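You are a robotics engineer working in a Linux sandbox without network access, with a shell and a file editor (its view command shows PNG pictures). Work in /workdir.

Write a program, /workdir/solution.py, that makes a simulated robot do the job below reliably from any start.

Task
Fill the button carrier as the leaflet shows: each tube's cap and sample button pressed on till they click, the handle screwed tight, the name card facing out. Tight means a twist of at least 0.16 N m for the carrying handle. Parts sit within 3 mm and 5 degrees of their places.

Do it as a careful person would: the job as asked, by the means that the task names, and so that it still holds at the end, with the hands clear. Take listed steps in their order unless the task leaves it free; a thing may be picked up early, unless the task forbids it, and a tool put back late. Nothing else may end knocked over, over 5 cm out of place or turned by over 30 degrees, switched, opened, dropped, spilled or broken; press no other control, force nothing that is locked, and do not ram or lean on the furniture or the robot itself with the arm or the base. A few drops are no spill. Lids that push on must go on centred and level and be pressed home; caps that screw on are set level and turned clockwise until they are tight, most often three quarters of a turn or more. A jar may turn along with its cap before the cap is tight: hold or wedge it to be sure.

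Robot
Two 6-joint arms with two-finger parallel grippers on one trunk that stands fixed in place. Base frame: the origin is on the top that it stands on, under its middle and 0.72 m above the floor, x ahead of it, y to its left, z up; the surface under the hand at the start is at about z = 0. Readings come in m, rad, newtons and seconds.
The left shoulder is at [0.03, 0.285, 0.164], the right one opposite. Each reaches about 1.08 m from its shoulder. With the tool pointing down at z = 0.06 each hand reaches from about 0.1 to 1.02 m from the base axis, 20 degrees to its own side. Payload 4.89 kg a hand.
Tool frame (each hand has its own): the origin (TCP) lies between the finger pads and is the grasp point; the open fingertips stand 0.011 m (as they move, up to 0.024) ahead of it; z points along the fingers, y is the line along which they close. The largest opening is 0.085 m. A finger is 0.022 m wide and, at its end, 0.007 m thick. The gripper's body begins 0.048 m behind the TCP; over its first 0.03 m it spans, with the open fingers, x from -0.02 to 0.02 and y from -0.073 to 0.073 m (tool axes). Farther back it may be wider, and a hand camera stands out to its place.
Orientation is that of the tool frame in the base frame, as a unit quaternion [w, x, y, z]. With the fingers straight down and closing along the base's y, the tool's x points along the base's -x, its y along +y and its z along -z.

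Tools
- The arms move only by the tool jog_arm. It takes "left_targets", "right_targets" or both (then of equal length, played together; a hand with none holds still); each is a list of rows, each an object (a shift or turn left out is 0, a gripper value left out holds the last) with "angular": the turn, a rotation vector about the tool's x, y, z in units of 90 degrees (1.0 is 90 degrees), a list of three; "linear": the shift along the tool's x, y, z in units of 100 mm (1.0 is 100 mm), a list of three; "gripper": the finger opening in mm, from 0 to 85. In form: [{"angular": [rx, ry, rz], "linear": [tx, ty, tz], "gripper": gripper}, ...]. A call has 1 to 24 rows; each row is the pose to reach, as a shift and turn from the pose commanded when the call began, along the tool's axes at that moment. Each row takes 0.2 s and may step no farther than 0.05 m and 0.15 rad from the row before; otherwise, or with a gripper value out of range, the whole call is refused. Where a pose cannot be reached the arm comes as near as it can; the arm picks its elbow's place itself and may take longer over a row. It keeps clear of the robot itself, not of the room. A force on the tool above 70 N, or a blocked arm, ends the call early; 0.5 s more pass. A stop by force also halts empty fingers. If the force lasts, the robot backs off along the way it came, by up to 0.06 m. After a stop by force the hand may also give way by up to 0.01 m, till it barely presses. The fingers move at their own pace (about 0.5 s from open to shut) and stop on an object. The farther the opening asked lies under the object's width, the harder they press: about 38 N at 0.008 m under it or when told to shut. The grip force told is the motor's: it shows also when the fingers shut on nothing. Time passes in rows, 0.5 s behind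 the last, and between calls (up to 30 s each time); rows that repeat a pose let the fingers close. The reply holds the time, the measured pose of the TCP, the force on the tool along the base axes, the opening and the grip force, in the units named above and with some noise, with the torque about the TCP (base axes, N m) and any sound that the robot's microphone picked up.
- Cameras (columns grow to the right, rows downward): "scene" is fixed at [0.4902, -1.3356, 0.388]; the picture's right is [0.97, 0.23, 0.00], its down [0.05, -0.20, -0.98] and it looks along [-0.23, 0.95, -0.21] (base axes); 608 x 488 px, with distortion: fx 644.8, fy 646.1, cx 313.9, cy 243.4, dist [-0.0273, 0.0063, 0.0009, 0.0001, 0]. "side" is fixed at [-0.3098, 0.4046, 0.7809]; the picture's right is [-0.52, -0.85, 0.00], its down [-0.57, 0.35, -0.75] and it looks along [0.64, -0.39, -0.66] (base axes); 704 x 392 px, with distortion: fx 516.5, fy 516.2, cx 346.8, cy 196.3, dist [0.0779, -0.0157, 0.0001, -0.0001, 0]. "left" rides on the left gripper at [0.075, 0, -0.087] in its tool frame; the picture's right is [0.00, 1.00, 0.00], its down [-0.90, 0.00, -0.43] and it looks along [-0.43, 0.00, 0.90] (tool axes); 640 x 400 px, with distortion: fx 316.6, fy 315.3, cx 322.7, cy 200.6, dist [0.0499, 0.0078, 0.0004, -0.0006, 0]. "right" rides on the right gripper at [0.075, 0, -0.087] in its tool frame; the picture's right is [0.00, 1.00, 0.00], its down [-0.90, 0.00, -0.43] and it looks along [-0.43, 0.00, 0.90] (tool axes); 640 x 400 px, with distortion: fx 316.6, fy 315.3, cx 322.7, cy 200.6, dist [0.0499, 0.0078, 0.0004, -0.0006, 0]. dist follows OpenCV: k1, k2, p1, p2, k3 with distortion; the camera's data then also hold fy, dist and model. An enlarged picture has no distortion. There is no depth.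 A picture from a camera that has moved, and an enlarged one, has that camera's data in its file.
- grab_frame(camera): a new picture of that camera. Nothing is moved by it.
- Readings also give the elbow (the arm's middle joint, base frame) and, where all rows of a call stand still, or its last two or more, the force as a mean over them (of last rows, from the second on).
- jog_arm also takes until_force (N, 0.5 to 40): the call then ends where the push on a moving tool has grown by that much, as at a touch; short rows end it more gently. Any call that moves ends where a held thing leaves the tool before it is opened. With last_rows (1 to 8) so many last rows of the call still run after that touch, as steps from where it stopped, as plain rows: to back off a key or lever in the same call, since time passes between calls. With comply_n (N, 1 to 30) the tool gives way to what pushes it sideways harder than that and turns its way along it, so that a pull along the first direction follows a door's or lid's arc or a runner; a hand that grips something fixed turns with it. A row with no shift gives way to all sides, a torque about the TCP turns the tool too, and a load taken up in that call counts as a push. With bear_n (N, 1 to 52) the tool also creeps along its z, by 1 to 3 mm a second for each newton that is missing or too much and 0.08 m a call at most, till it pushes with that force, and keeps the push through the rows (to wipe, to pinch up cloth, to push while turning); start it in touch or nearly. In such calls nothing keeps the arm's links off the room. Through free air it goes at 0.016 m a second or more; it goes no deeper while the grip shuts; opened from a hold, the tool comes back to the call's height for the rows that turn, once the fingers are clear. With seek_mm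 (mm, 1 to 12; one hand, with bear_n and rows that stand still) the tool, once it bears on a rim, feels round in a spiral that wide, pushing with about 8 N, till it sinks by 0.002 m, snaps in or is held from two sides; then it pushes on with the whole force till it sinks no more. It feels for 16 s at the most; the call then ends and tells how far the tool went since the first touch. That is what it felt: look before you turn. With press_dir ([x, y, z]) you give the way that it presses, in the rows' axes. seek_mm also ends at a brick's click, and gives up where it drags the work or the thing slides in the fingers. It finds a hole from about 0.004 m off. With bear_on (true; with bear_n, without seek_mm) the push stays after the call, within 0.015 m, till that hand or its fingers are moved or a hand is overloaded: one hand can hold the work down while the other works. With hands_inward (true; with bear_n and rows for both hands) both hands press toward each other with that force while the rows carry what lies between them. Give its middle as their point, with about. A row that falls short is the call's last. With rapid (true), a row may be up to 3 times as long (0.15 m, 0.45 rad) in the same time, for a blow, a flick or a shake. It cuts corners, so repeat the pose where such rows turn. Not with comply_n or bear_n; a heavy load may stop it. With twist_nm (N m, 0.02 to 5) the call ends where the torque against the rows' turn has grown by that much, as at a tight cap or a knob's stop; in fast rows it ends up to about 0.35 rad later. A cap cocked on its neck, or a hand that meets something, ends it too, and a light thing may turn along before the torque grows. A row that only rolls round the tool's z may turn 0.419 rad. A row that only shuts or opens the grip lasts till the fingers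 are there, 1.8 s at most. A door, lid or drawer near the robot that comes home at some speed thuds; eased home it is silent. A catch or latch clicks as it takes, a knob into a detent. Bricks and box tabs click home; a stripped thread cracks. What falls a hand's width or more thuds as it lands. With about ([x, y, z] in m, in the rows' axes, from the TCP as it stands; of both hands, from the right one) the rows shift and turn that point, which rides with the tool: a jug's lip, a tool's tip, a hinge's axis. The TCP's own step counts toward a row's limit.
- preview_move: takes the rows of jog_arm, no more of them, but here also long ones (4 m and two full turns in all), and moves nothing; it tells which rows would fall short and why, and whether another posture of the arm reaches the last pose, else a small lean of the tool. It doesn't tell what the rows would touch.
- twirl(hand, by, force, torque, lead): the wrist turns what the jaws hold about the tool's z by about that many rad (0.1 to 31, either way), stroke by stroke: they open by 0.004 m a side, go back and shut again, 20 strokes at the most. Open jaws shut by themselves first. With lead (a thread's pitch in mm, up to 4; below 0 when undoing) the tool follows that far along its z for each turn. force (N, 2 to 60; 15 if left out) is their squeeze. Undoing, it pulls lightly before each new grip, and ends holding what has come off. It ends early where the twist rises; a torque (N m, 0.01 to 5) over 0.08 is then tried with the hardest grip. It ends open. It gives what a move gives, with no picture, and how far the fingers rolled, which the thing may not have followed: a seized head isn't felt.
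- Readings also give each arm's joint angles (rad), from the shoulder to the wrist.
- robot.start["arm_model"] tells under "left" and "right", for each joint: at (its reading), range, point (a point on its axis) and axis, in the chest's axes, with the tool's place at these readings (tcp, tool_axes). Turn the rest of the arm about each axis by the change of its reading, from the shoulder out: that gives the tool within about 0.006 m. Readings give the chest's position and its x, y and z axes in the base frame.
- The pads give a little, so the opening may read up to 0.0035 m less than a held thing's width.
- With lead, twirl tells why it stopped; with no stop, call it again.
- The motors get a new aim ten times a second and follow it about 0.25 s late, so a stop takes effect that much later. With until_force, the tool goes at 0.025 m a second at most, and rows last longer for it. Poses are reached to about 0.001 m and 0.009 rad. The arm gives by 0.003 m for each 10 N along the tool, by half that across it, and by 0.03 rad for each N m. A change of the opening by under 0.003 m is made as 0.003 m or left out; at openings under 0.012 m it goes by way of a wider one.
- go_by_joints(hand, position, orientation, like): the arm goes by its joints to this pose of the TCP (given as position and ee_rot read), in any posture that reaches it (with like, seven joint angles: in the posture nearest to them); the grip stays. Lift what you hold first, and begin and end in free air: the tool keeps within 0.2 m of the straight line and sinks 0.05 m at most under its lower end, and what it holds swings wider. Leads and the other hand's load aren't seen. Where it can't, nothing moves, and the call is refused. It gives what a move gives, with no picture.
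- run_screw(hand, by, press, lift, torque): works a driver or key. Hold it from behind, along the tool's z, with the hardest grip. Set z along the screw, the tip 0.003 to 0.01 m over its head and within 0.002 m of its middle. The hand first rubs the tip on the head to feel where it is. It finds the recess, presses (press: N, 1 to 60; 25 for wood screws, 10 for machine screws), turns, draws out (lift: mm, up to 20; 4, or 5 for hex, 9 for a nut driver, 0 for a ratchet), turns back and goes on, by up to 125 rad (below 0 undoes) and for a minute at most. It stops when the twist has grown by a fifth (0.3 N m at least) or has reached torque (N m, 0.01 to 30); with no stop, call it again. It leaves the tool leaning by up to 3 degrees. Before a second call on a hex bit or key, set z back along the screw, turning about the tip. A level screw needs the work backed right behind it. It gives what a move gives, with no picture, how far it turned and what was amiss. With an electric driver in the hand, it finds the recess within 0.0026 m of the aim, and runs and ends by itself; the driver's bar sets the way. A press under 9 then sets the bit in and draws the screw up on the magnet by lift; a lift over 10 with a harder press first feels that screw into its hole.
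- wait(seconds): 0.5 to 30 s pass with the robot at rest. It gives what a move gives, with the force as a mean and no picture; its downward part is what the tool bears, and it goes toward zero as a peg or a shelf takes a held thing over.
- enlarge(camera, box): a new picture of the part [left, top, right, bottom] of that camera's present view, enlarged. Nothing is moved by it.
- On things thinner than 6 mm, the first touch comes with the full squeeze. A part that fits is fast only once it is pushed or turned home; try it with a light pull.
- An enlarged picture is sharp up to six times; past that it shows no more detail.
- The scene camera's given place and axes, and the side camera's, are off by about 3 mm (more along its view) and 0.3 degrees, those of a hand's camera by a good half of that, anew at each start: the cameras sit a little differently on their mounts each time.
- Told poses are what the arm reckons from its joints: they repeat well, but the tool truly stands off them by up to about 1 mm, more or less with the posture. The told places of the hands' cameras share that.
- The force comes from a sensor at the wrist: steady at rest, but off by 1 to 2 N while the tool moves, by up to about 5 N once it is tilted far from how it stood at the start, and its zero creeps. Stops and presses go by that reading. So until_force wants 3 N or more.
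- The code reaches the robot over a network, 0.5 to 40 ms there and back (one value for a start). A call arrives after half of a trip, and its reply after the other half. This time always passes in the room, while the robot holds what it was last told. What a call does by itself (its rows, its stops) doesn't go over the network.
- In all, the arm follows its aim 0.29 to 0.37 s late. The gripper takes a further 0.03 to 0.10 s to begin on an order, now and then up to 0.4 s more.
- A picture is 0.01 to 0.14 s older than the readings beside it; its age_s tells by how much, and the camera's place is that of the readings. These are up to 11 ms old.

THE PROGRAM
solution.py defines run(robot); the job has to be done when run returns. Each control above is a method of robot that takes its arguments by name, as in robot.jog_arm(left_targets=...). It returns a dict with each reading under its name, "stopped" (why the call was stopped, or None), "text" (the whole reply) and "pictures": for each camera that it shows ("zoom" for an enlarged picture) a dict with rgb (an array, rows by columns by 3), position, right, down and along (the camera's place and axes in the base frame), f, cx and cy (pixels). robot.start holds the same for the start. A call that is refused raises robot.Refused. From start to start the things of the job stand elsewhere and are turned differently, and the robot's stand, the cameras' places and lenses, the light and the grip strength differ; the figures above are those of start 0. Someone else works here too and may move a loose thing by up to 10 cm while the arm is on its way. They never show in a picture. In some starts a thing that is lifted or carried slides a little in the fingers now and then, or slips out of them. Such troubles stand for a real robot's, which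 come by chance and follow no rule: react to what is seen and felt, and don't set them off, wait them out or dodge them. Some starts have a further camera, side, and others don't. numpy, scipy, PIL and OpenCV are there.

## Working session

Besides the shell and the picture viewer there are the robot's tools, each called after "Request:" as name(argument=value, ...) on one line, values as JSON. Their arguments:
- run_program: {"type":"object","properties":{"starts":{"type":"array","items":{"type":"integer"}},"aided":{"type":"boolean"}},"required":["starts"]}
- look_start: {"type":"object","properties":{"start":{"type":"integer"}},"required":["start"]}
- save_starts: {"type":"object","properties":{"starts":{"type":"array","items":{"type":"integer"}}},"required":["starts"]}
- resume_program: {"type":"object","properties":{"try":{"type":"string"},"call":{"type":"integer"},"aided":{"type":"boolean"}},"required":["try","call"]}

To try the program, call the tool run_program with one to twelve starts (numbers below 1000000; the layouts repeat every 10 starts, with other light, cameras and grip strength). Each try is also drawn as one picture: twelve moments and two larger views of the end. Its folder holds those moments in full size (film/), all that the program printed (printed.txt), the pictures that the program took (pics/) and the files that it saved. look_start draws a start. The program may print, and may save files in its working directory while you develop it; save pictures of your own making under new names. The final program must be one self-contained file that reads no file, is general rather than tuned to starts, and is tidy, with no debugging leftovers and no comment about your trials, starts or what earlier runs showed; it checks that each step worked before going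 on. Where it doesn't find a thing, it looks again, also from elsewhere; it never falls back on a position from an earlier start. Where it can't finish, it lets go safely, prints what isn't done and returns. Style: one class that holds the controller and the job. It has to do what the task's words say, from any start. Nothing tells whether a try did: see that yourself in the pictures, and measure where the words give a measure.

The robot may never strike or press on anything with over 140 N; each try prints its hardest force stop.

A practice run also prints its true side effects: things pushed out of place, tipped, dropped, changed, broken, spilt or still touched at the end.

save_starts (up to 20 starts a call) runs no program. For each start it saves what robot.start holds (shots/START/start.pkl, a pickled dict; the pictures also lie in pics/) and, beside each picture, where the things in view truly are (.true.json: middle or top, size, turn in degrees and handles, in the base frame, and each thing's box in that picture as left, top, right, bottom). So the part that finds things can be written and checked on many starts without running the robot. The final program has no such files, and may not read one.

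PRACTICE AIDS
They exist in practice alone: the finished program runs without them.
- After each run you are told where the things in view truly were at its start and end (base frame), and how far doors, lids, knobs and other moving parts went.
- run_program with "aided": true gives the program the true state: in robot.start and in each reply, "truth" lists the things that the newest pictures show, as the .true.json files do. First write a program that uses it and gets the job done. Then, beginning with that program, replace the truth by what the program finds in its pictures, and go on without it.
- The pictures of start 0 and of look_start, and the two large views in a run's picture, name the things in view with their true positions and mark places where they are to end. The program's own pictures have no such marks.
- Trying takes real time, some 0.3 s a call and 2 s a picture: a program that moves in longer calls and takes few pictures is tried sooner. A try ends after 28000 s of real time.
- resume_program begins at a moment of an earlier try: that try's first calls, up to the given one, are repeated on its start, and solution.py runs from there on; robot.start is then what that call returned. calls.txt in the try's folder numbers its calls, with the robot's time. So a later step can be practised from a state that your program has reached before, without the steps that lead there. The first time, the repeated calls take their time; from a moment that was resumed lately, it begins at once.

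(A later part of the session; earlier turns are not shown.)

```bash
cd /workdir; cat src/60_job.py
```

```text
    # -- what is where

    def note(self, part, top, axes=np.eye(3)):
        part.top, part.axes = top, axes
        self.things[part.name] = part_solids(part.kind, top, axes)

    def note_carrier(self, place):
        self.carrier = place
        axes = turn(Z, place[2])
        self.things["carrier"] = [solid(at(place, CARRIER_TOP / 2), np.r_[CARRIER_HALF, CARRIER_TOP / 2], axes=axes)]
        self.things["holder"] = [solid(at(place, HOLDER_HALF[2]) + axes @ HOLDER, HOLDER_HALF, axes=axes)]
        for part in self.parts.values():
            if part.placed:
                self.note(part, self.seat(part), axes)

    def seat(self, part):
        """Where the top of a part belongs."""
        offset = HOLES[self.layout.index(part.colour)] if part.colour else HOLDER * (part.kind == "card")
        return at(self.carrier, HOLD[part.kind].seated) + turn(Z, self.carrier[2]) @ offset

    def detect(self, part, view, near, half):
        """The pose in which the view shows a part that is still to be fitted, within half of near; or None."""
        if part.kind == "card":
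            return find_card(view, near, half)
        tops = find_round(view, part.kind, part.colour, at(near, ROUND[part.kind].top), half)
        wrong = part.not_at + [p.top for p in self.parts.values() if p.kind != part.kind and p.top is not None]
        tops = [top for top in tops if all(norm((top - other)[:2]) > 0.015 for other in wrong)]
        if part.kind == "tube":
            tops = [top for top in tops if side_shows(view, part.kind, part.colour, top)]
        return (tops[0], np.eye(3)) if tops else None

    def take_in(self, view, parts):
        """Notes those of the parts that the view shows, and gives the others."""
        missing = []
        for part in parts:
            near, half = ZONES[part.kind] if part.top is None else (part.top, 0.13)
            pose = self.detect(part, view, near, half)
            if pose is None:
                missing.append(part)
            else:
                self.note(part, *pose)
                part.home = pose
        for part in parts:
            if part.home:
                self.note_stand(part)
        return missing

    def note_stand(self, part):
        """Notes a part's piece of what it stands in; a rack or a strip runs toward its nearest fellow."""
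        top, axes = part.home
        ways = [p.home[0] - top for p in self.parts.values() if p.kind == part.kind and p.home and p is not part]
        if ways:
            axes = turn(Z, np.arctan2(*min(ways, key=norm)[1::-1]))
        self.things[part.name + "'s stand"] = stand_solids(part.kind, top, axes)

    def nearest_hands(self, point):
        return sorted(HANDS, key=lambda hand: norm(self.pose(hand)[0] - point) + bool(self.held[hand]))

    def views_of(self, target, distance=0.38):
        """Pictures of a place from one side after another."""
        for facing, hand in itertools.product((-Z - 0.2 * X, -Z + 0.4 * Y, -Z - 0.4 * Y, -Z - 0.6 * X), self.nearest_hands(target)):
            if self.look_at(hand, target, distance, unit(facing)):
                yield self.snap(hand)

    def search(self, part):
        """Looks for a part round where it was last seen, and notes where its fellows are as well."""
        if part.kind == "card":
            return self.search_card(part)
        if not part.fallen:
            fellows = [p for p in self.parts.values()
                       if p.kind == part.kind and p.top is not None and not (p.placed or p.fallen or p is part)]
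            for view in self.views_of(at(ZONES[part.kind][0] if part.top is None else part.top, 0.03)):
                self.take_in(view, fellows)
                if not self.take_in(view, [part]):
                    return
        if part.top is None or not self.locate(part):
            raise RuntimeError(f"the {part.name} is not to be seen")

    def search_card(self, part):
        """Finds the card and its printed side, in its holder if it may have got there, else in its stand."""
        if part.fallen:
            if self.view_card(part, self.seat(part), turn(Z, self.carrier[2]), [-1]) or self.view_card(part, *part.home, (1, -1)):
                return
        for view in self.views_of(at(part.home[0] if part.home else ZONES["card"][0], 0.03)):
            if not self.take_in(view, [part]) and self.view_card(part, *part.home, (1, -1)):
                return
        raise RuntimeError("the card is not to be seen")

    def view_card(self, part, top, axes, sides):
        """Looks at the face of the card near a pose from these sides, and notes it; False if it doesn't show there."""
        middle, pictures = top - 0.02 * Z, 0
        for distance, aside, side in itertools.product((0.25, 0.36), (0, 0.55, -0.55), sides):
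            facing = unit(aside * axes[:, 1] - 0.6 * side * axes[:, 0] - Z)
            for hand in self.nearest_hands(middle):
                if pictures < 3 and self.look_at(hand, middle, distance, facing, ignore=[part.name], within=0.25):
                    view, pictures = self.snap_at(hand, middle, 0.065), pictures + 1
                    pose = fit_card(view, top, axes, (0.0, 0.15, -0.15))
                    if pose is not None:
                        self.note(part, *pose)
                        part.face = printed_side(view, *pose)
                        return True
                    break
        return False

    def close_views(self, part, point):
        """Enlarged pictures of where a part may lie, from three sides if there is room."""
        views, size = [], ROUND[part.kind].height
        for hand, axes in itertools.product(self.nearest_hands(point), YAWS[::8]):
            if len(views) < 3 and self.look_at(hand, point, 0.25 + 0.55 * size, unit(0.65 * axes[:, 0] - Z), 0.015, [part.name]):
                view = self.snap_at(hand, point, 0.05 + 0.7 * size)
                views += [view] * all(norm(view.eye - other.eye) > 0.07 for other in views)
        return views

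    def leads(self, part):
        """Points near which a fallen part may lie: under where it was last, then toward each unexplained patch of its colour."""
        yield at(part.top, 0.05)
        alike = [p.name for p in self.parts.values() if p.colour == part.colour and p is not part]
        names = alike + ["leaflet", "holder"] + ["carrier"] * (part.kind == "handle")
        known = [s for name in names for s in self.things.get(name, [])] + FEET + POST
        for target in [at(part.top, 0.02)] * 3 + LOOKOUTS:
            for hand in self.nearest_hands(target):
                if self.look_at(hand, target, 0.42, unit(0.5 * turn(Z, 2 * np.pi * self.random.random()) @ X - Z)):
                    points = [ray[7] for ray in stray_rays(self.snap(hand), part)
                              if distance_to(ray, known).min() > 0.002 and distance_to(ray[0], [TABLE]) == 0]
                    yield from sorted(points, key=lambda point: norm(point - part.top))[:2]
                    break

    def raise_hands(self, height):
        for hand in sorted(HANDS, key=lambda hand: -self.pose(hand)[0][2]):
            tcp, axes = self.pose(hand)
            way = inverse(hand, np.linspace(tcp, at(tcp, height), 7)[2:], axes)
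            if tcp[2] < height and self.make_way(hand, way, ignore=list(self.things)):
                self.slide(hand, at(tcp, height))

    def locate(self, part):
        """Finds a round part that has fallen, wherever and however it lies; False if it can't."""
        part.fallen, floor, tried = True, 0.13 + 0.4 * ROUND[part.kind].height, []
        taken = [s for p in self.parts.values() if p is not part for s in self.things.get(p.name, [])] + self.things["carrier"]
        taken += [upright(self.carrier, 0.09, 0.08)] * (part.kind == "handle")
        nests = [self.seat(part) + 0.003 * Z, part.home[0]]
        self.raise_hands(floor + 0.03)
        self.floor = floor
        try:
            for point in self.leads(part):
                if sum(norm((point - other)[:2]) < 0.03 for other in tried) > 1:
                    continue
                tried.append(point)
                views = []
                for least in (0.25, 0.42):
                    views = (self.close_views(part, point) + views)[:3]
                    top, axes, score = fit_fallen(views, part, point, taken, nests) if len(views) > 1 else (point, DOWN, 0)
                    self.located = top, axes, score, len(views)
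                    point = top - heart_depth(part.kind) * axes[:, 2]
                    if score < least:
                        break
                else:
                    lowest = underside(placed_balls(part.kind, top, axes))
                    self.note(part, top - lowest * Z * (lowest < 0.003), axes)
                    return True
            self.things.pop(part.name, None)
            return False
        finally:
            self.floor = 0.0

    def search_carrier(self, first=()):
        near = ZONES["carrier"][0] if self.carrier is None else at(self.carrier, 0)
        for view in itertools.chain(first, self.views_of(near)):
            place = find_carrier(view, near, 0.15)
            if place is not None:
                if self.carrier is not None:
                    place[2] = self.carrier[2] + wrap(2 * (place[2] - self.carrier[2])) / 2
                return self.note_carrier(place)
        raise RuntimeError("the carrier is not to be seen")

    def tour(self, hand, posts):
        """Pictures from several posts, which also serve to calibrate the camera."""
        shots = [(self.snap(hand), self.pose(hand)) for eye, tilt in posts if self.stand_at(hand, np.array(eye), 0, tilt)]
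        if not shots or not self.calibrate(hand, shots):
            raise RuntimeError(f"the {hand} camera doesn't show the fingers where they should be")
        self.gains[hand] = white_balance([view for view, _ in shots])
        for view, _ in shots:
            view.rgb *= self.gains[hand]
        return [corrected(view, self.correction[hand]) for view, _ in shots]

    def read_leaflet(self, views):
        for view in itertools.chain(views, self.views_of(ZONES["leaflet"][0], 0.48)):
            found = find_leaflet(view)
            if found is None:
                continue
            foot, axes = found
            sheet = solid(foot + LEAFLET_HALF[0] * axes[:, 0], LEAFLET_HALF, rounding=0.003, axes=axes)
            behind = solid(at(foot + 2 * LEAFLET_HALF[0] * axes[:, 0], 0.13), (0.015, LEAFLET_HALF[1], 0.13), axes=axes @ turn(Y, np.pi / 2 - LEAFLET_LEAN))
            self.things["leaflet"] = [sheet, behind]
            self.layout = read_plan(view, foot + axes @ PLAN_AT, axes)
            if self.layout is None and self.look_at("right", foot + axes @ PLAN_AT, 0.4):
                self.layout = read_plan(self.snap_at("right", foot + axes @ PLAN_AT, 0.07), foot + axes @ PLAN_AT, axes)
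            if self.layout:
                return
        raise RuntimeError("the leaflet can't be read")

    def survey(self):
        """Finds everything from well above it."""
        self.things["leaflet"] = [solid((0.52, -0.35, 0.12), (0.18, 0.35, 0.15))]
        self.slide("right", at(self.pose("right")[0], 0.36))
        views = self.tour("right", POSTS["right"])
        for kind in ("button", "cap", "handle", "card"):
            missing = [part for part in self.parts.values() if part.kind == kind]
            for view in views:
                missing = self.take_in(view, missing)
        self.read_leaflet(views[::-1])
        self.search_carrier(views)
        if self.parts["handle", None].top is None:
            self.search(self.parts["handle", None])
        views = self.tour("left", POSTS["left"])
        self.wall = max(self.wall, *map(find_wall, views))
        missing = [part for part in self.parts.values() if part.top is None]
        for view in views:
            missing = self.take_in(view, missing)
        for part in missing:
            if part.top is None and part.kind != "card":
                self.search(part)
        self.floor = 0.0

    # -- picking up and carrying

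    def goals(self, part):
        """The poses in which a part may be set in its place."""
        turns = [turn(Z, self.carrier[2] + np.pi * (part.face > 0))] if part.kind == "card" else YAWS
        return [(self.seat(part), axes) for axes in turns]

    def options(self, hand, grasp, poses, rises, width, ignore, least=0.0):
        """For each pose of a part: the arm's joint angles with the tool raised so, and what its lack of room costs."""
        tcp, axes = map(np.array, zip(*(tool_for(grasp, *pose) for pose in poses)))
        q = np.array([inverse(hand, tcp + rise, axes) for rise in rises])
        places = self.parking(OTHER[hand])
        room = self.spare(hand, q.reshape(-1, 6), width, False, ignore, places).reshape(len(places), len(rises), -1).min(1).max(0)
        usable = (room > least) & (np.abs(q[0] - q[-1]).max(1) < 1)
        return q, np.where(usable, 60 * np.maximum(0.012 - room, 0), np.inf)

    def place_options(self, hand, grasp, part):
        hold = HOLD[part.kind]
        poses = self.goals(part)
        rises = np.linspace(0 * Z, (hold.hover - hold.seated) * Z, 4)
        below = [p.name for p in self.parts.values() if p.colour == part.colour and part.colour]
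        q, cost = self.options(hand, grasp, poses, rises, hold.loose, [part.name] + below, -0.002 * (part.kind == "card"))
        return poses, q, cost

    def find_rests(self, part):
        """Notes where a round part can be put down: a button on the empty rack, whose wood is kind to its pin, others on the bare table.

        Each rest is a tilt, the part's poses with that tilt, and for each pose what it costs to go on from there.
        """
        if part.kind == "button":
            holes = [p.home[0] for p in self.parts.values() if p.kind == "tube"]
            spots = [at((a + b) / 2, RACK_TOP) for a, b in itertools.combinations(holes, 2) if 0.085 < norm(a - b) < 0.11]
        else:
            points = grid_on(0.28 * X, (0.18, 0.42), 0.03).reshape(-1, 3)
            room = distance_to(points, self.obstacles([part.name]) + POST + FEET)
            spots = points[np.argsort(norm(points - part.top, axis=1) - 6 * np.minimum(room, 0.1))[:16:4]]
        part.rests = []
        for (rank, rest), sign in itertools.product(enumerate(FALLEN[part.kind].rests), (1, -1)):
            if len(spots) and (sign > 0 or rest % 180):
                lean = turn(Y, sign * np.radians(rest))
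                balls = placed_balls(part.kind, 0 * Z, lean)
                offset = at(-balls.mean(0), -underside(balls))
                poses = [(spot + yaw @ offset, yaw @ lean) for spot in spots for yaw in YAWS[::2]]
                cost = np.zeros(len(poses))
                if rest == 90 and part.kind != "button":
                    steep = [grasp for grasp in grasps(part.kind) if (lean @ grasp.axes)[2, 2] < -0.7]
                    cost = np.min([self.options(hand, grasp, poses, (0 * Z, LIFT * Z), HOLD[part.kind].open, [part.name])[1]
< truncated lines 272-449 >
...e that the part is in the fingers; if it isn't, the hand lets go and clears the place."""
        part = self.held[hand].part
        if not -min(0.004, HOLD[part.kind].width / 2) < self.width(hand) - HOLD[part.kind].width < 0.002:
            self.release(hand)
            part.fallen = True
            raise RuntimeError(f"the {part.name} is not in the fingers")

    def check_hold(self, hand):
        """Sees how the upright part has moved in the fingers; False if that is enough to change the way of setting it in."""
        part, (top, axes), across = self.held[hand].part, self.held_pose(hand), self.pose(hand)[1][:, 1]
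        moved = find_hold(self.snap(hand), part, top, axes[:, 2], across) if part.kind in MARKS else None
        if moved:
            top, axes = top + moved[0], turn(across, moved[1]) @ axes
        elif part.kind != "card":
            top = top + find_slide(self.snap_at(hand, top, 0.03), part.kind, top, axes[:, 2], across)
        self.take_hold(hand, part, top, axes)
        self.check_grip(hand)
        return not moved

    def bring(self, hand, targets):
        """Brings the held part over the best of these targets, and gives that pose."""
        part = self.held[hand].part
        for _ in range(3):
            poses, q, cost = targets(hand, self.held[hand], part)
            best = np.nan_to_num(cost + 3 * np.abs(q[-1] - self.joints(hand)) @ LEVER, nan=np.inf, posinf=np.inf).argmin()
            if cost[best] == np.inf or not self.make_way(hand, q[-1:, best]):
                break
            arrived = np.abs(q[-1, best] - self.joints(hand)) @ LEVER < 0.01 or self.go(hand, q[-1, best])
            self.check_grip(hand)
            if arrived:
                return poses[best]
        raise RuntimeError(f"there is no room to set the {part.name} down")

    def carry(self, hand):
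        """Brings the held part over its place, and gives the pose in which it is to be set there."""
        part, searched = self.held[hand].part, False
        for _ in range(6):
            top, axes = self.bring(hand, self.place_options)
            planned, yaw = self.seat(part), self.carrier[2]
            seat = self.sight_seat(hand, part)
            if seat is None and not searched:
                self.search_carrier()
                searched = True
            elif (seat is None or norm(seat - planned) < 0.008) and self.check_hold(hand):
                return top + (0 if seat is None else seat - planned), turn(Z, self.carrier[2] - yaw) @ axes
        raise RuntimeError(f"the {part.name} doesn't get to its place")

    def sight_seat(self, hand, part):
        """Measures from close by where the top of a part has to go; None if that place doesn't show."""
        seat = self.seat(part)
        if part.kind in ("cap", "button"):
            below = {"cap": "tube", "button": "cap"}[part.kind]
            top = at(seat, HOLD[below].seated)
            top = fit_round(self.snap_at(hand, top, 0.035), below, top)
            return None if top is None else at(top, seat[2])
        tcp, axes = self.pose(hand)
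        blinds = [solid(tcp + axes @ ball[:3], rounding=ball[3]) for ball in gripper_balls(self.width(hand))]
        blinds += part_solids(part.kind, *self.held_pose(hand)) + [s for p in self.parts.values() for s in self.things.get(p.name, [])]
        place = fit_carrier(self.snap(hand), self.carrier, blinds)
        if place is None:
            return None
        if part.kind == "card" and norm((place - self.carrier) * [1, 1, 0.1]) < 0.004:
            # Little of the carrier shows from here, so the earlier measure keeps half its weight.
            place = (place + self.carrier) / 2
        self.note_carrier(place)
        return self.seat(part)

    # -- setting down

    def lower(self, hand, top, axes, start, force, beyond=0.006):
        """Lowers the held part from start over a pose till it touches; gives how far its top is still over that pose."""
        tcp, tool = tool_for(self.held[hand], top, axes)
        self.slide(hand, tcp + start * Z, tool, step=0.012, until_force=force)
        if not self.state["stopped"]:
            self.slide(hand, tcp - beyond * Z, tool, step=0.004, until_force=force)
        self.check_grip(hand)
        return self.held_pose(hand)[0][2] - top[2]

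    def set_in(self, hand):
        """Lowers the held part into its place; where it misses, it is tried to the side and measured anew. False if it doesn't go in."""
        entry = ENTRY[self.held[hand].part.kind]
        for count in (5, 9, len(TRIES)):
            top, axes = self.carry(hand)
            start, hover = entry.start, self.pose(hand)[0][2]
            for aside in TRIES[:count]:
                over = self.lower(hand, top + turn(Z, self.carrier[2]) @ aside, axes, start, entry.force)
                if entry.low < over < entry.high:
                    return True
                if over < entry.low:
                    break
                start = over + 0.004
                self.slide(hand, self.pose(hand)[0] + 0.004 * Z)
            self.slide(hand, at(self.pose(hand)[0], hover), step=0.012)
        return False

    def tuck_card(self, hand):
        """Dips the card's corner under the fingers into the holder, draws it to the holder's end, and levels the card there."""
        def pose(point, lean):
            return point - lean @ axes @ corner, lean @ axes

        top, axes = self.carry(hand)
        corner = CARD_HALF * [0, np.sign(self.held[hand].tcp[1]), -2]
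        along, out = unit(axes @ corner * [1, 1, 0]), unit(turn(Z, self.carrier[2]) @ HOLDER)
        # Leaning outward keeps the gripper's knuckles off the caps.
        lean, dipped = turn(np.cross(Z, 5 * along + 4 * out), np.radians(1)), top + axes @ corner - 0.008 * along + 0.006 * Z
        for aside in (0, 0.002, -0.002, 0.004, -0.004):
            if self.lower(hand, *pose(dipped + aside * out, lean), 0.012, 8, 0) < 0.003:
                self.slide(hand, self.pose(hand)[0] + 0.015 * along, step=0.0015, until_force=4)
                held_top, held_axes = self.held_pose(hand)
                level = pose(at(held_top + held_axes @ corner, dipped[2] - 0.006), np.eye(3))
                self.slide(hand, *tool_for(self.held[hand], level[0] + 0.006 * Z, axes), step=0.003)
                if self.lower(hand, *level, 0.006, 4) < 0.0065:
                    return True
            self.slide(hand, at(self.pose(hand)[0], top[2] + self.held[hand].tcp[2] + 0.022), step=0.012)
        return False

    def set_aside(self, hand):
        """Puts the held part down gently where there is room."""
        self.held[hand].part.fallen = True
        self.lower(hand, *self.bring(hand, self.rest_options), 0.015, 3)
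        self.release(hand)

    def release(self, hand):
        part, pose = self.held[hand].part, self.held_pose(hand)
        self.set_fingers(hand, HOLD[part.kind].loose)
        self.held[hand] = None
        self.note(part, *pose)
        self.slide(hand, self.pose(hand)[0] + LIFT * Z, step=0.015)

    def see_seated(self, hand, part, over=0.0):
        """Checks that a round part stands in its place, and gives the middle of its top."""
        top = self.seat(part) + over * Z
        view = self.snap_at(hand, top, 0.04)
        seen = fit_round(view, part.kind, top)
        if seen is None:
            part.placed, part.fallen = False, True
            raise RuntimeError(f"the {part.name} is not in its place")
        return seen

    def upright_over(self, point, rise, width, ignore):
        """Brings a hand over a point with its fingers straight down, and gives the hand and its axes."""
        grasp = SimpleNamespace(tcp=np.zeros(3), axes=DOWN)
        for hand in self.nearest_hands(point):
            q, cost = self.options(hand, grasp, [(point, axes) for axes in YAWS], (0 * Z, rise * Z), width, ignore)
            best = np.nan_to_num(cost + np.abs(q[-1] - self.joints(hand)) @ LEVER, nan=np.inf, posinf=np.inf).argmin()
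            if cost[best] < np.inf and self.make_way(hand, q[-1:, best]) and self.go(hand, q[-1, best]):
                if abs(self.width(hand) - width) > 0.003:
                    self.set_fingers(hand, width)
                return hand, YAWS[best] @ DOWN
        raise RuntimeError("no hand has room over the carrier")

    def press_home(self, part):
        """Presses a cap or a button with the shut fingertips, harder and harder till it clicks."""
        tip, stack = tip_of(0.0), [p.name for p in self.parts.values() if p.colour == part.colour]
        hand, axes = self.upright_over(self.seat(part) + tip * Z, 0.04, HOLD[part.kind].loose, stack)
        tcp = at(self.see_seated(hand, part, 0.001), HOLD[part.kind].seated + tip)
        self.set_fingers(hand, 0.0)
        self.slide(hand, tcp + 0.012 * Z, axes, until_force=5)
        self.slide(hand, tcp - 0.004 * Z, axes, step=0.003, until_force=5)
        level = self.state["stopped"] and self.pose(hand)[0][2] < tcp[2] + 0.003
        for force in (15, 28, 40, 52):
            if level and not self.clicked:
                self.jog(hand, [self.pose(hand)] * 4, bear_n=force)
        self.slide(hand, tcp + 0.035 * Z, axes)
        if not self.clicked:
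            part.placed, part.fallen = bool(level), not level
            raise RuntimeError(f"the {part.name} doesn't click")

    def screw_tight(self, part):
        """Runs the handle down its stud, then turns on till the twist is there."""
        grasp = grasps("handle")[0]
        hand, axes = self.upright_over(self.seat(part) + grasp.tcp, 0.055, HOLD["handle"].open, [part.name])
        top = self.see_seated(hand, part, 0.005)
        self.slide(hand, top + grasp.tcp + 0.03 * Z, axes)
        if not self.slide(hand, top + grasp.tcp, axes, step=0.008, until_force=6):
            raise RuntimeError("something is in the way of the fingers at the handle")
        for _ in range(5):
            if self.call("twirl", hand=hand, by=12, force=15, torque=0.07, lead=1.25)["stopped"]:
                break
        twist = 0
        for _ in range(3):
            self.call("twirl", hand=hand, by=0.7, force=30, torque=1.5 * TIGHT, lead=1.25)
            twist = self.try_twist(hand)
            if twist > 1.1 * TIGHT:
                break
        self.slide(hand, self.pose(hand)[0] + 0.06 * Z, step=0.015)
        if twist < TIGHT:
            raise RuntimeError(f"the handle takes a twist of only {twist:.2f} N m")

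    def try_twist(self, hand):
        """Turns the knob on in small steps, and gives the twist that it then bears."""
        idle, twists = self.state[hand + "_torque"][2], []
        self.set_fingers(hand, 0.0)
        while len(twists) < 12 and (len(twists) < 2 or min(twists[-2:]) < 1.3 * TIGHT):
            self.call("jog_arm", **{hand + "_targets": [{"angular": [0, 0, 0.01]}] * 2})
            twists.append(self.state[hand + "_torque"][2] - idle)
        self.set_fingers(hand, HOLD["handle"].loose)
        return np.mean(twists[-2:])

    # -- the job

    def is_seated(self, part):
        """Whether a part was last seen in its place."""
        miss = part.top - self.seat(part)
        if part.kind == "card":
            outward = part.face * part.axes[:, 0] @ turn(Z, self.carrier[2]) @ unit(HOLDER)
            return norm(miss) < 0.005 and min(outward, part.axes[2, 2]) > np.cos(np.radians(3.5))
        return norm(miss[:2]) < 0.004 and abs(miss[2]) < ENTRY[part.kind].high and part.axes[2, 2] > 0.99

    def put(self, part):
        """Brings a part into its place and lets go of it there; one that lies badly is righted first."""
        for _ in range(6):
            plan = self.pick(part)
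            hand, self.clicked = plan.hand, False
            if not plan.direct:
                self.set_aside(hand)
                self.search(part)
                continue
            if not (self.tuck_card if part.kind == "card" else self.set_in)(hand):
                raise RuntimeError(f"the {part.name} doesn't go in")
            self.release(hand)
            part.placed = True
            if part.kind == "tube":
                self.see_seated(hand, part)
            elif part.kind == "card":
                part.placed, part.fallen = False, True
                self.search(part)
                part.placed = self.is_seated(part)
                if not part.placed:
                    raise RuntimeError("the card doesn't stand right in its holder")
            return
        raise RuntimeError(f"the {part.name} can't be righted")

    def let_go(self):
        """Puts down what the hands hold: where there is room or, failing that, on what is under them."""
        for hand in HANDS:
            if self.held[hand]:
                with contextlib.suppress(RuntimeError, self.robot.Refused):
                    self.find_rests(self.held[hand].part)
                    self.set_aside(hand)
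            if self.held[hand]:
                self.slide(hand, at(self.pose(hand)[0], 0), step=0.008, until_force=4)
                self.release(hand)

    def fit(self, part):
        """Does one part's step, again if it goes wrong."""
        self.clicked, self.barred = False, {hand: [] for hand in HANDS}
        for attempt in range(5):
            if (attempt or part.kind == "card") and not part.placed:
                self.search(part)
                part.placed = self.is_seated(part)
            try:
                if not part.placed:
                    self.put(part)
                if part.kind == "handle":
                    self.screw_tight(part)
                elif part.kind in ("cap", "button"):
                    self.press_home(part)
                self.note_carrier(self.carrier)
                part.done = True
                return
            except (RuntimeError, self.robot.Refused) as trouble:
                print("Trying again:", trouble)
                self.let_go()
        raise RuntimeError(f"the {part.name} can't be fitted")

    def steps(self):
        return [self.parts[kind, colour] for kind in HOLD for colour in (self.layout if kind in COLOURED else [None])]

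    def do(self):
        try:
            self.survey()
            for part in self.steps():
                below = [p for p in self.steps()[:self.steps().index(part)] if p.colour == part.colour and p.colour]
                if not part.done and all(p.done for p in below):
                    try:
                        self.fit(part)
                    except RuntimeError as trouble:
                        print("Left out:", trouble)
        except (RuntimeError, self.robot.Refused) as trouble:
            print("Stopped:", trouble)
            self.let_go()
        left = [part.name for part in self.parts.values() if not part.done]
        if left:
            print("Not done:", ", ".join(left))
        for hand in HANDS:
            if self.pose(hand)[0][2] < 0.25:
                self.go(hand, PARKED[1])


def run(robot):
    CarrierJob(robot).do()
```

```bash
cd /workdir; sed -n 270,452p src/60_job.py
```

```text
                    steep = [grasp for grasp in grasps(part.kind) if (lean @ grasp.axes)[2, 2] < -0.7]
                    cost = np.min([self.options(hand, grasp, poses, (0 * Z, LIFT * Z), HOLD[part.kind].open, [part.name])[1]
                                   for grasp in steep for hand in HANDS], 0).clip(0, 3)
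                part.rests.append(SimpleNamespace(lean=lean, height=offset[2], poses=poses, cost=2 * rank + cost))

    def rest_options(self, hand, grasp, part):
        hold = HOLD[part.kind]
        if part.kind == "card":
            return ([part.home], *self.options(hand, grasp, [part.home], (0 * Z, LIFT * Z), hold.loose, [part.name, "card's stand"], -0.002))
        fingers, poses, costs = gripper_balls(hold.width), [], []
        fingers = fingers[fingers[:, 2] > -0.01]
        for rest in part.rests:
            # Where the fingers reach lower than the part, it is let go a little over the surface.
            gap = max((fingers[:, 3] - (grasp.tcp + fingers[:, :3] @ grasp.axes.T) @ rest.lean[2]).max() + 0.001 - rest.height, 0)
            if (rest.lean @ grasp.axes)[2, 2] < -0.3 and gap < 0.008:
                poses += [(top + gap * Z, axes) for top, axes in rest.poses]
                costs += list(rest.cost + 200 * gap)
        if not poses:
            return [None], np.full((1, 1, 6), np.nan), np.array([np.inf])
        q, cost = self.options(hand, grasp, poses, (0 * Z, LIFT * Z, (0.015 + SAG * (part.kind in MARKS)) * Z), hold.loose, [part.name], -0.002)
        return poses, q, cost + costs

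    def best_plan(self, part, ways, targets):
        """Chooses the hand and the grasp that have the most room at both ends of the way; None if none has room."""
        starts = [(part.top, part.axes @ axes) for axes in (YAWS[:1] if part.kind == "card" else YAWS)]
        best = SimpleNamespace(cost=np.inf)
        for grasp, hand in itertools.product(ways, HANDS):
            if best.cost < grasp.cost + 0.4 and hand == HANDS[0]:
                break
            ups = np.array([axes @ grasp.up if axes[2, 2] > 0.99 else Z for _, axes in starts])
            pick, pick_cost = self.options(hand, grasp, starts, np.linspace(0 * ups, LIFT * ups, 4), HOLD[part.kind].open,
                                           [part.name], -0.002 * (part.kind == "card"))
            pick_cost += [6 * abs(axes[2] @ grasp.axes[:, 1]) for _, axes in starts]
            if np.isfinite(pick_cost).any():
                _, place, place_cost = targets(hand, grasp, part)
                moves = 0.3 * np.abs(pick[-1][:, None] - place[-1]) @ LEVER + 0.15 * (np.abs(pick[-1] - self.joints(hand)) @ LEVER)[:, None]
                cost = np.nan_to_num(grasp.cost + pick_cost[:, None] + place_cost + moves, nan=np.inf, posinf=np.inf)
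                i, k = np.unravel_index(cost.argmin(), cost.shape)
                if cost[i, k] < best.cost:
                    best = SimpleNamespace(cost=cost[i, k], hand=hand, grasp=grasp, spin=YAWS[i], up=ups[i], direct=targets == self.place_options,
                                           postures=np.vstack([place[-1, k], pick[:, i]]))
        return best if best.cost < np.inf else None

    def plan(self, part):
        """How to bring a part to its place or, failing that, to where it lies better; None if no hand has room."""
        plan = self.best_plan(part, grasps(part.kind), self.place_options)
        if plan is None and part.kind != "card":
            self.find_rests(part)
            plan = self.best_plan(part, makeshift_grasps(part), self.rest_options)
        return plan

    def pushes(self, part):
        """Ways to push a fallen part out of a tight spot, the most useful first: the point behind it, and its shift."""
        balls, others = placed_balls(part.kind, part.top, part.axes), self.obstacles([part.name]) + POST + FEET
        middle, shifts = balls[:, :3].mean(0), np.linspace(0, 0.12, 25)[:, None, None] * [axes[:, 0] for axes in YAWS]
        gaps = (distance_to(shifts[:, :, None] + balls[:, :3], others) - balls[:, 3]).min(2)
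        free = np.minimum.accumulate(gaps > min(gaps[0, 0], 0.002) - 0.003)
        room = np.mean([distance_to(middle + shifts + rise * Z, others).clip(0, 0.07) for rise in (0.01, 0.05, 0.09)], 0)
        gains = (free * (room - room[0] - 0.05 * norm(shifts, axis=-1)))[4::5].ravel()
        for shift in shifts[4::5].reshape(-1, 3)[np.argsort(-gains)[:min(np.sum(gains > 0), 24)]]:
            yield middle - ((middle - balls[:, :3]) @ unit(shift) + balls[:, 3]).max() * unit(shift), shift

    def nudge(self, part):
        """Pushes a fallen part with the shut fingertips to where there is more room round it."""
        tools = np.array([pointing_down(*np.radians(angles)) for angles in itertools.product(range(0, 360, 30), (0, 4, -4, 15, -15, 35, -35))])
        low, leans = underside(placed_balls(part.kind, part.top, part.axes)), np.abs(tools[:, 2, 0])
        grasp = SimpleNamespace(tcp=-tip_of(0.0) * Z, axes=np.eye(3))
        for (behind, shift), aside, hand in itertools.product(self.pushes(part), (0, 0.005, -0.005), HANDS):
            way = unit(shift)
            reach = np.abs(way @ tools[:, :, :2]) @ [0.011, 0.007] + 0.004
            heights = max(low + 0.8 * (behind[2] - low), 0.003) + 0.011 * leans
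            tips = at(behind, 0) + aside * np.cross(Z, way) - reach[:, None] * way + heights[:, None] * Z
            moves = [0 * Z, shift / 3, shift * 2 / 3, shift, shift + LIFT * Z, 0.02 * Z, LIFT * Z]
            q, cost = self.options(hand, grasp, list(zip(tips, tools)), moves, 0.0, [part.name])
            cost = np.where((cost < np.inf) & (tools[:, :, 2] @ way > -0.3), cost + 2 * leans + 0.1 * np.abs(q[-1] - self.joints(hand)) @ LEVER, np.inf)
            best = cost.argmin()
            if cost[best] < np.inf:
                self.set_fingers(hand, 0.0)
                if self.make_way(hand, q[:, best], ignore=[part.name]) and self.go(hand, q[-1, best]):
                    tcp, axes = tool_for(grasp, tips[best], tools[best])
                    if self.slide(hand, tcp, axes, step=0.008, until_force=4):
                        self.slide(hand, tcp + shift, step=0.006, until_force=5)
                    self.note(part, part.top + way * ((self.pose(hand)[0] - tcp) @ way), part.axes)
                    self.slide(hand, self.pose(hand)[0] + LIFT * Z - 0.003 * way, step=0.015)
                    return
        raise RuntimeError(f"no hand has room to push the {part.name} free")

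    def spot(self, hand, part):
        """The exact pose of a part that is near the hand and near where it was noted; or None."""
        if part.kind == "card":
            # From here the card shows only edge on, so its earlier measure stands unless it has moved.
            pose = fit_card(self.snap_at(hand, part.top, 0.08), part.top, part.axes)
            return (part.top, part.axes) if pose and abs((pose[0] - part.top) @ part.axes[:, 0]) < 0.004 else None
        if part.fallen:
            top = refit_fallen(self.snap_at(hand, part.top - heart_depth(part.kind) * part.axes[:, 2], 0.05), part)
        else:
            view = self.snap_at(hand, part.top, 0.05)
            pose = self.detect(part, view, part.top, 0.025)
            top = fit_round(view, part.kind, pose[0] if pose else part.top)
            if top is not None and not pose and not (part.colour and side_shows(view, part.kind, part.colour, top)):
                return None
        return None if top is None else (top, part.axes)

    def hover(self, plan, part):
        """Brings the planned hand over the part, open and with the other arm out of its way; False if it doesn't get there."""
        hand, opening = plan.hand, HOLD[part.kind].open
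        if abs(self.width(hand) - opening) > 0.003:
            self.set_fingers(hand, opening)
        arrived = self.make_way(hand, plan.postures, ignore=[part.name]) and self.go(hand, plan.postures[-1])
        self.barred[hand] += [plan.postures[-1]] * (not arrived)
        return arrived

    def approach(self, part):
        """Brings a hand over a part, wherever that is by then."""
        for _ in range(6):
            plan = self.plan(part)
            if plan is None:
                if part.kind == "card" or not part.fallen:
                    raise RuntimeError(f"no hand has room for the {part.name}")
                self.nudge(part)
                self.search(part)
                continue
            if not self.hover(plan, part):
                continue
            expected, pose = part.top, self.spot(plan.hand, part)
            if pose is None:
                self.search(part)
                if norm(part.top - expected) < 0.006 and (part.fallen or part.kind == "card") and self.hover(plan, part):
                    return plan
                if norm(part.top - expected) < 0.006:
                    part.not_at += [part.top] * part.doubted
                    part.doubted = True
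                continue
            self.note(part, *pose)
            if norm(part.top - expected) < 0.008:
                return plan
        raise RuntimeError(f"no hand gets to the {part.name}")

    def pick(self, part):
        """Takes a part and brings it near where the plan, which is given back, wants it."""
        plan = self.approach(part)
        hand, hold, part_axes = plan.hand, HOLD[part.kind], part.axes @ plan.spin
        tcp, axes = tool_for(plan.grasp, part.top, part_axes)
        above = self.pose(hand)
        if self.slide(hand, tcp + 0.9 * LIFT * plan.up, axes):
            self.slide(hand, tcp, axes, step=0.008, until_force=6)
        if norm(self.pose(hand)[0] - tcp) > 0.003:
            self.slide(hand, *above)
            self.barred[hand].append(plan.postures[1])
            raise RuntimeError(f"something is in the way of the fingers at the {part.name}")
        self.set_fingers(hand, max(hold.width - SQUEEZE, 0))
        tcp, axes = self.pose(hand)
        self.take_hold(hand, part, part.top - axes[:, 1] * ((part.top - tcp) @ axes[:, 1]), part_axes, SAG * (part.kind in MARKS))
        del self.things[part.name]
        self.check_grip(hand)
        way = self.low_way(hand, plan.postures[0], plan.up)
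        if way is None:
            self.slide(hand, tcp + (LIFT + SAG) * plan.up, step=0.012)
        else:
            self.follow(hand, way + way[-1:])
        self.take_hold(hand, part, *self.held_pose(hand))
        self.check_grip(hand)
        return plan

    def take_hold(self, hand, part, top, part_axes, sag=0.0):
        """Notes that the hand holds a part, which is in this pose now and may come to hang lower by sag."""
        tcp, axes = self.pose(hand)
        balls = placed_balls(part.kind, top, part_axes)
        if sag:
            balls = np.vstack([balls, balls - [0, 0, sag, 0]])
        balls[:, :3] = (balls[:, :3] - tcp) @ axes
        self.held[hand] = SimpleNamespace(part=part, tcp=(tcp - top) @ part_axes, axes=part_axes.T @ axes, balls=balls)

    def held_pose(self, hand):
        tcp, axes = self.pose(hand)
        part_axes = axes @ self.held[hand].axes.T
        return tcp - part_axes @ self.held[hand].tcp, part_axes

    def check_grip(self, hand):
        """Makes sure that the part is in the fingers; if it isn't, the hand lets go and clears the place."""
        part = self.held[hand].part
        if not -min(0.004, HOLD[part.kind].width / 2) < self.width(hand) - HOLD[part.kind].width < 0.002:
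            self.release(hand)
```

```bash
cd /workdir; cat src/40_parts.py src/35_fallen.py
```

```text
# ---------------------------------------------------------------- holding the parts

HOLDER, HOLDER_HALF = np.array([-0.083, 0.0, 0.0]), (0.006, 0.046, 0.012)
# A part's width, the opening that takes it, the opening that lets it go, how deep under its top it is gripped, how far the
# fingertips reach past that point, the height of its top in the carrier, and that height while its place is looked at.
HOLD = {
    "tube": SimpleNamespace(width=0.029, open=0.045, loose=0.045, depth=0.016, inset=0.016, seated=0.103, hover=0.15),
    "cap": SimpleNamespace(width=0.037, open=0.053, loose=0.053, depth=0.0085, inset=0.0075, seated=0.11, hover=0.175),
    "button": SimpleNamespace(width=0.023, open=0.039, loose=0.039, depth=0.003, inset=0.0065, seated=0.1172, hover=0.18),
    "handle": SimpleNamespace(width=0.032, open=0.048, loose=0.048, depth=0.011, inset=0.013, seated=0.17, hover=0.215),
    "card": SimpleNamespace(width=0.002, open=0.013, loose=0.006, depth=0.007, inset=0.006, seated=0.059, hover=0.1)}
# For a fallen part: how deep under its top it can be gripped, how far the fingers may reach under that point,
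# and the tilts in degrees at which it can be put down, the most useful first.
FALLEN = {"tube": SimpleNamespace(depths=(0.016, 0.048, 0.08), reaches=(0.01,), rests=(0, 90)),
          "cap": SimpleNamespace(depths=(0.0095,), reaches=(0.008, 0.014), rests=(0, 90, 180)),
          "button": SimpleNamespace(depths=(0.0038,), reaches=(0.003, 0.007), rests=(30, 60, 70, 90, 180)),
          "handle": SimpleNamespace(depths=(0.012,), reaches=(0.01,), rests=(90, 0)),
          "card": SimpleNamespace(depths=(), reaches=(), rests=())}
LIFT, SQUEEZE, RACK_TOP = 0.05, 0.007, 0.018
# The room that is kept under a long part on its way, as it may slide down in the fingers.
SAG = 0.017
LEVELS = np.array([-0.026, -0.016, -0.008, 0, 0.01, 0.02, 0.032, 0.046, 0.062, 0.08, 0.1, 0.115, 0.13, 0.17])
YAWS = [turn(Z, yaw) for yaw in np.radians(np.arange(0, 360, 15))]


def part_solids(kind, top, axes):
    if kind == "card":
        return [solid(top - CARD_HALF[2] * axes[:, 2], CARD_HALF, axes=axes)]
    shape = ROUND[kind]
    pieces = [(shape.radius, 0.024), (0.0075, shape.height)] if kind == "handle" else [(shape.radius, shape.height)]
    return [solid(top - length / 2 * axes[:, 2], (0, 0, length / 2), radius, axes=axes) for radius, length in pieces]


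def stand_solids(kind, top, axes):
    """What a part stands in at the start."""
    if kind == "card":
        return [solid(at(top, 0.011), (0.006, 0.046, 0.011), axes=axes),
                solid(at(top + PLATE_AT * axes[:, 1], 0), (*PLATE_HALF, PLATE_TOP), axes=axes)]
    return {"tube": [solid(at(top, 0), (0.033, 0.033, RACK_TOP), axes=axes)], "cap": [], "handle": [upright(top, 0.018, 0.035)],
            "button": [solid(at(top, 0), (0.023, 0.018, 0.008), axes=axes), upright(top, 0.007, 0.018)]}[kind]


def part_balls(kind):
    """A part as balls (x, y, z, radius) from the middle of its top."""
    ring = [axes[:2, 0] for axes in YAWS[::3]]
    return np.array({
        "tube": [(0, 0, -d, 0.0145) for d in np.linspace(0.012, 0.08, 7)] + [(*(0.0095 * v), -0.09, 0.005) for v in ring],
        "cap": [(*(0.0135 * v), -d, 0.005) for v in ring for d in (0.005, 0.014)],
        "button": [(*(0.0085 * v), -0.003, 0.003) for v in ring] + [(0, 0, -0.009, 0.004)],
        "handle": [(0, 0, -0.012, 0.017)] + [(0, 0, -d, 0.0075) for d in np.linspace(0.03, 0.134, 10)],
        "card": [(0, y, -d, 0.002) for y in np.linspace(-0.04, 0.04, 8) for d in (0.002, 0.025, 0.048)]}[kind])


def placed_balls(kind, top, axes):
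    balls = part_balls(kind)
    return np.c_[top + balls[:, :3] @ axes.T, balls[:, 3]]


def underside(balls):
    return (balls[:, 2] - balls[:, 3]).min()


def grasps(kind):
    """Ways to hold a part that let it be set in its place, the best first.

    Each has a cost, the TCP and the tool's axes from the middle of the part's top, and the way up.
    """
    hold, ways = HOLD[kind], []
    if kind == "card":
        # The card is held near an end, so that the gripper's knuckles pass between two caps.
        choices = [(yaw, tilt, (0.034 * end - 0.0008 * tilt * np.sign(yaw)) * Y, hold.inset)
                   for yaw, tilt, end in itertools.product((90, -90), (0, 3, -3, 6, -6, 9, -9, 12, -12), (1, -1))]
        choices = [choice for choice in choices if norm(choice[2]) < 0.04]
    else:
        choices = [(0, tilt, back * np.sign(tilt) * X, hold.inset) for tilt in (0, 12, -12, 24, -24, 36, -36, 45, -45)
                   for back in ((0, 0.005) if kind == "cap" and tilt else (0,))]
        choices += [(0, tilt, 0 * X, 0.006) for tilt in (46, -46, 55, -55) if kind == "handle"]
    for yaw, tilt, aside, inset in choices:
        axes = pointing_down(*np.radians([yaw, tilt]))
        raised = 0.008 * abs(axes[2, 0]) * (kind in ("cap", "button"))
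        tcp = aside + (raised - hold.depth) * Z - (tip_of(hold.width) - inset) * axes[:, 2]
        cost = abs(tilt) / 30 + (kind != "card") * (0.3 * (tilt < 0) + 80 * norm(aside))
        ways.append(SimpleNamespace(cost=cost, tcp=tcp, axes=axes, up=-axes[:, 2] if kind == "cap" else Z))
    return sorted(ways, key=lambda way: way.cost)


def makeshift_grasps(part):
    """Ways to take a fallen round part as it lies, with the lowest edge of the fingers under the point that they grip."""
    ways, balls = [], gripper_balls(HOLD[part.kind].open)
    for axes, tilt, depth, reach in itertools.product((part.axes, part.axes @ YAWS[12]), np.radians(np.arange(-60, 61, 15)),
                                                      FALLEN[part.kind].depths, FALLEN[part.kind].reaches):
        tool = pointing_down(np.arctan2(-axes[0, 1], axes[1, 1]), tilt)
        tcp = tool @ [0.011 * np.clip(tilt / 0.4, -1, 1), 0, -tip_of(HOLD[part.kind].width)] - reach * Z - depth * axes[:, 2]
        if np.all(distance_to(tcp + balls[:, :3] @ tool.T, part_solids(part.kind, 0 * Z, axes)) > balls[:, 3] + 0.003):
            ways.append(SimpleNamespace(cost=0.5 * abs(tilt) + 0.005 / reach + 5 * depth, tcp=tcp @ axes, axes=axes.T @ tool, up=Z))
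    return sorted(ways, key=lambda way: way.cost)


def tool_for(grasp, top, axes):
    """The pose of the tool when a part that is held so has this pose."""
    return top + axes @ grasp.tcp, axes @ grasp.axes


TIGHT = 0.16
COLOURED = ("tube", "cap", "button")
# For setting a round part in: from how far over its place it goes slowly, the force that ends its way, and between which
# heights over its place it then stands if it has gone in. Where it hasn't, it is tried at the spots round that place.
ENTRY = {"tube": SimpleNamespace(start=0.028, force=12, low=-0.004, high=0.014),
         "cap": SimpleNamespace(start=0.018, force=6, low=-0.004, high=0.0035),
         "button": SimpleNamespace(start=0.012, force=5, low=-0.004, high=0.005),
         "handle": SimpleNamespace(start=0.02, force=6, low=0.002, high=0.009)}
TRIES = sorted(grid_on(np.zeros(3), 2, 1).reshape(-1, 3) * [0.002, 0.0016, 0], key=norm)
# Where each kind of thing is looked for at first: the middle and the half sizes of an area.
ZONES = {"tube": (np.array([0.3, 0.28, 0]), 0.28), "cap": (np.array([0.17, -0.28, 0]), (0.19, 0.25)),
         "button": (np.array([0.25, -0.3, 0]), (0.15, 0.28)), "handle": (np.array([0.1, 0.2, 0]), 0.25),
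         "card": (np.array([0.1, 0.28, 0]), 0.2), "carrier": (np.array([0.2, 0, 0]), 0.15), "leaflet": (np.array([0.36, -0.33, 0]), 0.2)}
# Where the hands' cameras stand for the first look round, and the tools' tilt there in degrees.
POSTS = {"right": [((0.3, -0.25, 0.48), 18), ((0.2, 0.0, 0.5), 35), ((0.26, -0.36, 0.48), 20)],
         "left": [((0.54, 0.26, 0.45), 50), ((0.33, 0.2, 0.46), 25)]}
# The part of the table on which a fallen thing is looked for, and the places that are looked at for it.
TABLE = solid((0.2, 0, 0), (0.42, 0.65, 0.01))
LOOKOUTS = [np.array([x, y, 0]) for x, y in ((0.25, 0), (0.3, 0.3), (0.22, -0.28), (0.02, -0.18), (0.02, 0.2), (0.48, 0.05), (0.3, -0.5))]


# ---------------------------------------------------------------- finding what has fallen

# The cylinders that make up each round part, its plainest one first: radius, depth under the part's top, length, what it
# looks like, the end of the part that has to face the camera for it to show (1 the top, -1 the foot, 0 either), and its weight.
PIECES = {"tube": [(0.0147, 0.02, 0.022, "part", 0, 0.5), (0.0131, 0.0021, 0.0039, "white", 0, 0.6),
                   (0.0145, 0.004, 0.091, "any", 0, 0.35), (0.0112, 0.044, 0.047, "part", 0, 0.25)],
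          "cap": [(0.018, 0.001, 0.018, "part", 0, 0.75), (0.0027, 0.001, 0, "any", 1, 0.25), (0.0162, 0.019, 0, "any", -1, 0.25)],
          "button": [(0.011, 0.0012, 0.0051, "part", 0, 0.75), (0.0085, 0, 0, "part", 1, 0.25), (0.0025, 0.0065, 0.0065, "part", -1, 0.25)],
          "handle": [(0.0157, 0.0035, 0.0175, "part", 0, 0.6), (0.005, 0.026, 0.094, "steel", 0, 0.6), (0.008, 0.121, 0.02, "steel", 0, 0.2)]}
# The tilts in degrees at which a part most often comes to rest.
RESTING = {"tube": (0, 90, 180), "cap": (0, 90, 180), "button": (0, 32, 90, 180), "handle": (0, 86)}
HEIGHTS = np.arange(0.002, 0.175, 0.004)


def heart_depth(kind):
    """How deep under a part's top the middle of its plainest piece lies."""
    return np.dot(PIECES[kind][0][1:3], [1, 0.5])


def is_like(rgb, part):
    return is_coloured(rgb, part.colour) if part.colour else is_dark_wood(rgb) if part.kind == "handle" else is_white(rgb)


def stray_rays(view, part):
    """For each patch that looks like the part: points on the line of sight to it, from the table upward."""
    mask = cv2.morphologyEx(np.uint8(is_like(view.rgb, part)), cv2.MORPH_OPEN, np.ones((3, 3)))
    _, _, stats, middles = cv2.connectedComponentsWithStats(mask)
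    rays = []
    for area, middle in zip(stats[1:, cv2.CC_STAT_AREA], middles[1:]):
        flat = cv2.undistortPoints(middle[None, None], view.lens, view.dist)[0, 0]
        sight = view.axes @ np.r_[flat, 1]
        depths = (HEIGHTS - view.eye[2]) / min(sight[2], -1e-3)
        if sight[2] < -0.4 and 7e-5 < area * (depths[0] / view.lens[0, 0]) ** 2 < 0.008:
            rays.append(view.eye + depths[:, None] * sight)
    return rays


def likely_hearts(views, part, places):
    """Those of the places at which the views agree most on a patch of the part's colour and size."""
    radius, filled = PIECES[part.kind][0][0], 0
    for view in views:
        mask, size = is_like(view.rgb, part), radius * view.lens[0, 0] / norm(places.mean(0) - view.eye)
        blobs = ring_share(mask, 0, 0.8 * size) - 0.5 * ring_share(mask, 1.5 * size, 2 * size)
        pixels = np.int32(np.clip(project(view, places), 0, np.array(mask.shape[::-1]) - 1))
        filled = filled + blobs[pixels[:, 1], pixels[:, 0]] * in_picture(view, places)
    hearts = []
    for _ in range(24):
        hearts.append(places[filled.argmax()])
        filled = np.where(norm(places - hearts[-1], axis=1) < 0.6 * radius, 0, filled)
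    return np.array(hearts)


def rate_poses(views, part, hearts, ups, gap):
    """How well the views show a round part in each of these poses."""
    scores = np.zeros((len(views), len(hearts)))
    for (score, view), (radius, depth, wall, looks, end, weight) in itertools.product(zip(scores, views), PIECES[part.kind]):
        tops = hearts + (heart_depth(part.kind) - depth) * ups
        pixel = norm(tops[0] - view.eye) / view.lens[0, 0]
        count = 8 if wall > 0.04 else 24
        outline = round_outline(view, tops, radius, wall, ups, count)
        clear, inside = edge_rating(view, outline, min(max(gap, 1.6 * pixel), radius / 2))
        if looks != "any":
            base = 0.2 if part.colour else 0.0
            clear = (base + (1 - base) * clear) * (is_like(inside, part) if looks == "part" else {"white": is_white, "steel": is_steel}[looks](inside))
        if part.kind == "handle":
            # The handle looks much like the carrier, so an edge counts only along with the one opposite.
            opposite = np.concatenate([np.roll(each, each.shape[1] // 2, 1) for each in np.split(clear, [count], 1)], 1)
            clear = np.sqrt(clear * opposite)
        score += weight * clear.mean(1) * (end * (ups * (view.eye - tops)).sum(1) >= 0)
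    return np.sqrt(scores).mean(0) ** 2


def at_rest(ups, kind):
    """The nearest directions in which the top of a resting part faces."""
    tilts = np.radians(RESTING[kind])
    tilt = tilts[np.abs(np.arccos(np.clip(ups[:, 2:], -1, 1)) - tilts).argmin(1), None]
    return np.sin(tilt) * unit(ups * [1, 1, 0]) + np.cos(tilt) * Z


def fit_fallen(views, part, near, taken, nests):
    """The top and the axes of a round part that lies in any pose near a point, and how well it shows there.

    It keeps out of the solids that are taken, but for nests: places of its top where it may have come to stand upright.
    """
    def is_free(hearts):
        return (distance_to(hearts, taken) > 0.65 * core) | (norm(hearts[:, None] - nests, axis=-1).min(1) < 0.007)

    def rate(hearts, ups):
        resting = norm(at_rest(ups, part.kind) - ups, axis=1) < 1e-6
        return rate_poses(views, part, hearts, ups, gap) * (1 + 0.1 * resting) * is_free(hearts)

    random, depth = np.random.default_rng(0), heart_depth(part.kind)
    core, nests = min(depth, ROUND[part.kind].radius), np.array(nests) - depth * Z
    lever = max(ROUND[part.kind].radius, ROUND[part.kind].height / 2.5)
    places = (grid_on(at(near, 0), 0.08, 0.004)[:, :, None] + HEIGHTS[:, None] * Z).reshape(-1, 3)
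    hearts = np.repeat(likely_hearts(views, part, places[is_free(places)]), 250, 0)
    ups = np.vstack([unit(random.normal(size=hearts.shape)), [Z] * len(nests)])
    hearts = np.vstack([hearts, nests])
    for gap, count in ((0.006, 120), (0.003, 60), (0.0015, 30), (0.0008, 15), (0.0005, 10)):
        best = np.argsort(-rate(hearts, ups))[:count]
        hearts, ups = np.vstack([hearts[best]] * 2), np.vstack([ups[best], -ups[best]])
        score = rate(hearts, ups)
        for step in range(30):
            shift, lean = gap * random.normal(size=(2, 2 * count, 3)) * random.random((2, 2 * count, 1)) ** 2
            leaned = unit(ups + lean / lever)
            tried = hearts + shift, at_rest(leaned, part.kind) if step % 2 and gap < 0.003 else leaned
            rating = rate(*tried)
            better = rating > score
            hearts[better], ups[better], score[better] = tried[0][better], tried[1][better], rating[better]
    heart, up = hearts[score.argmax()], ups[score.argmax()]
    return heart + depth * up, turn(Z, np.arctan2(up[1], up[0])) @ turn(Y, np.arccos(up[2])), score.max()


def refit_fallen(view, part):
    """The top of a fallen round part, more exactly from one close view; None if it isn't there any more."""
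    up, shifts = part.axes[:, 2], grid_on(np.zeros(3), 0.004, 0.00025).reshape(-1, 3)
    score = rate_poses([view], part, part.top - heart_depth(part.kind) * up + shifts, up + 0 * shifts, 0.0005)
    refit_fallen.last = score.max(), np.median(score)
    return part.top + shifts[score.argmax()] if score.max() > 1.3 * np.median(score) + 0.03 else None
```

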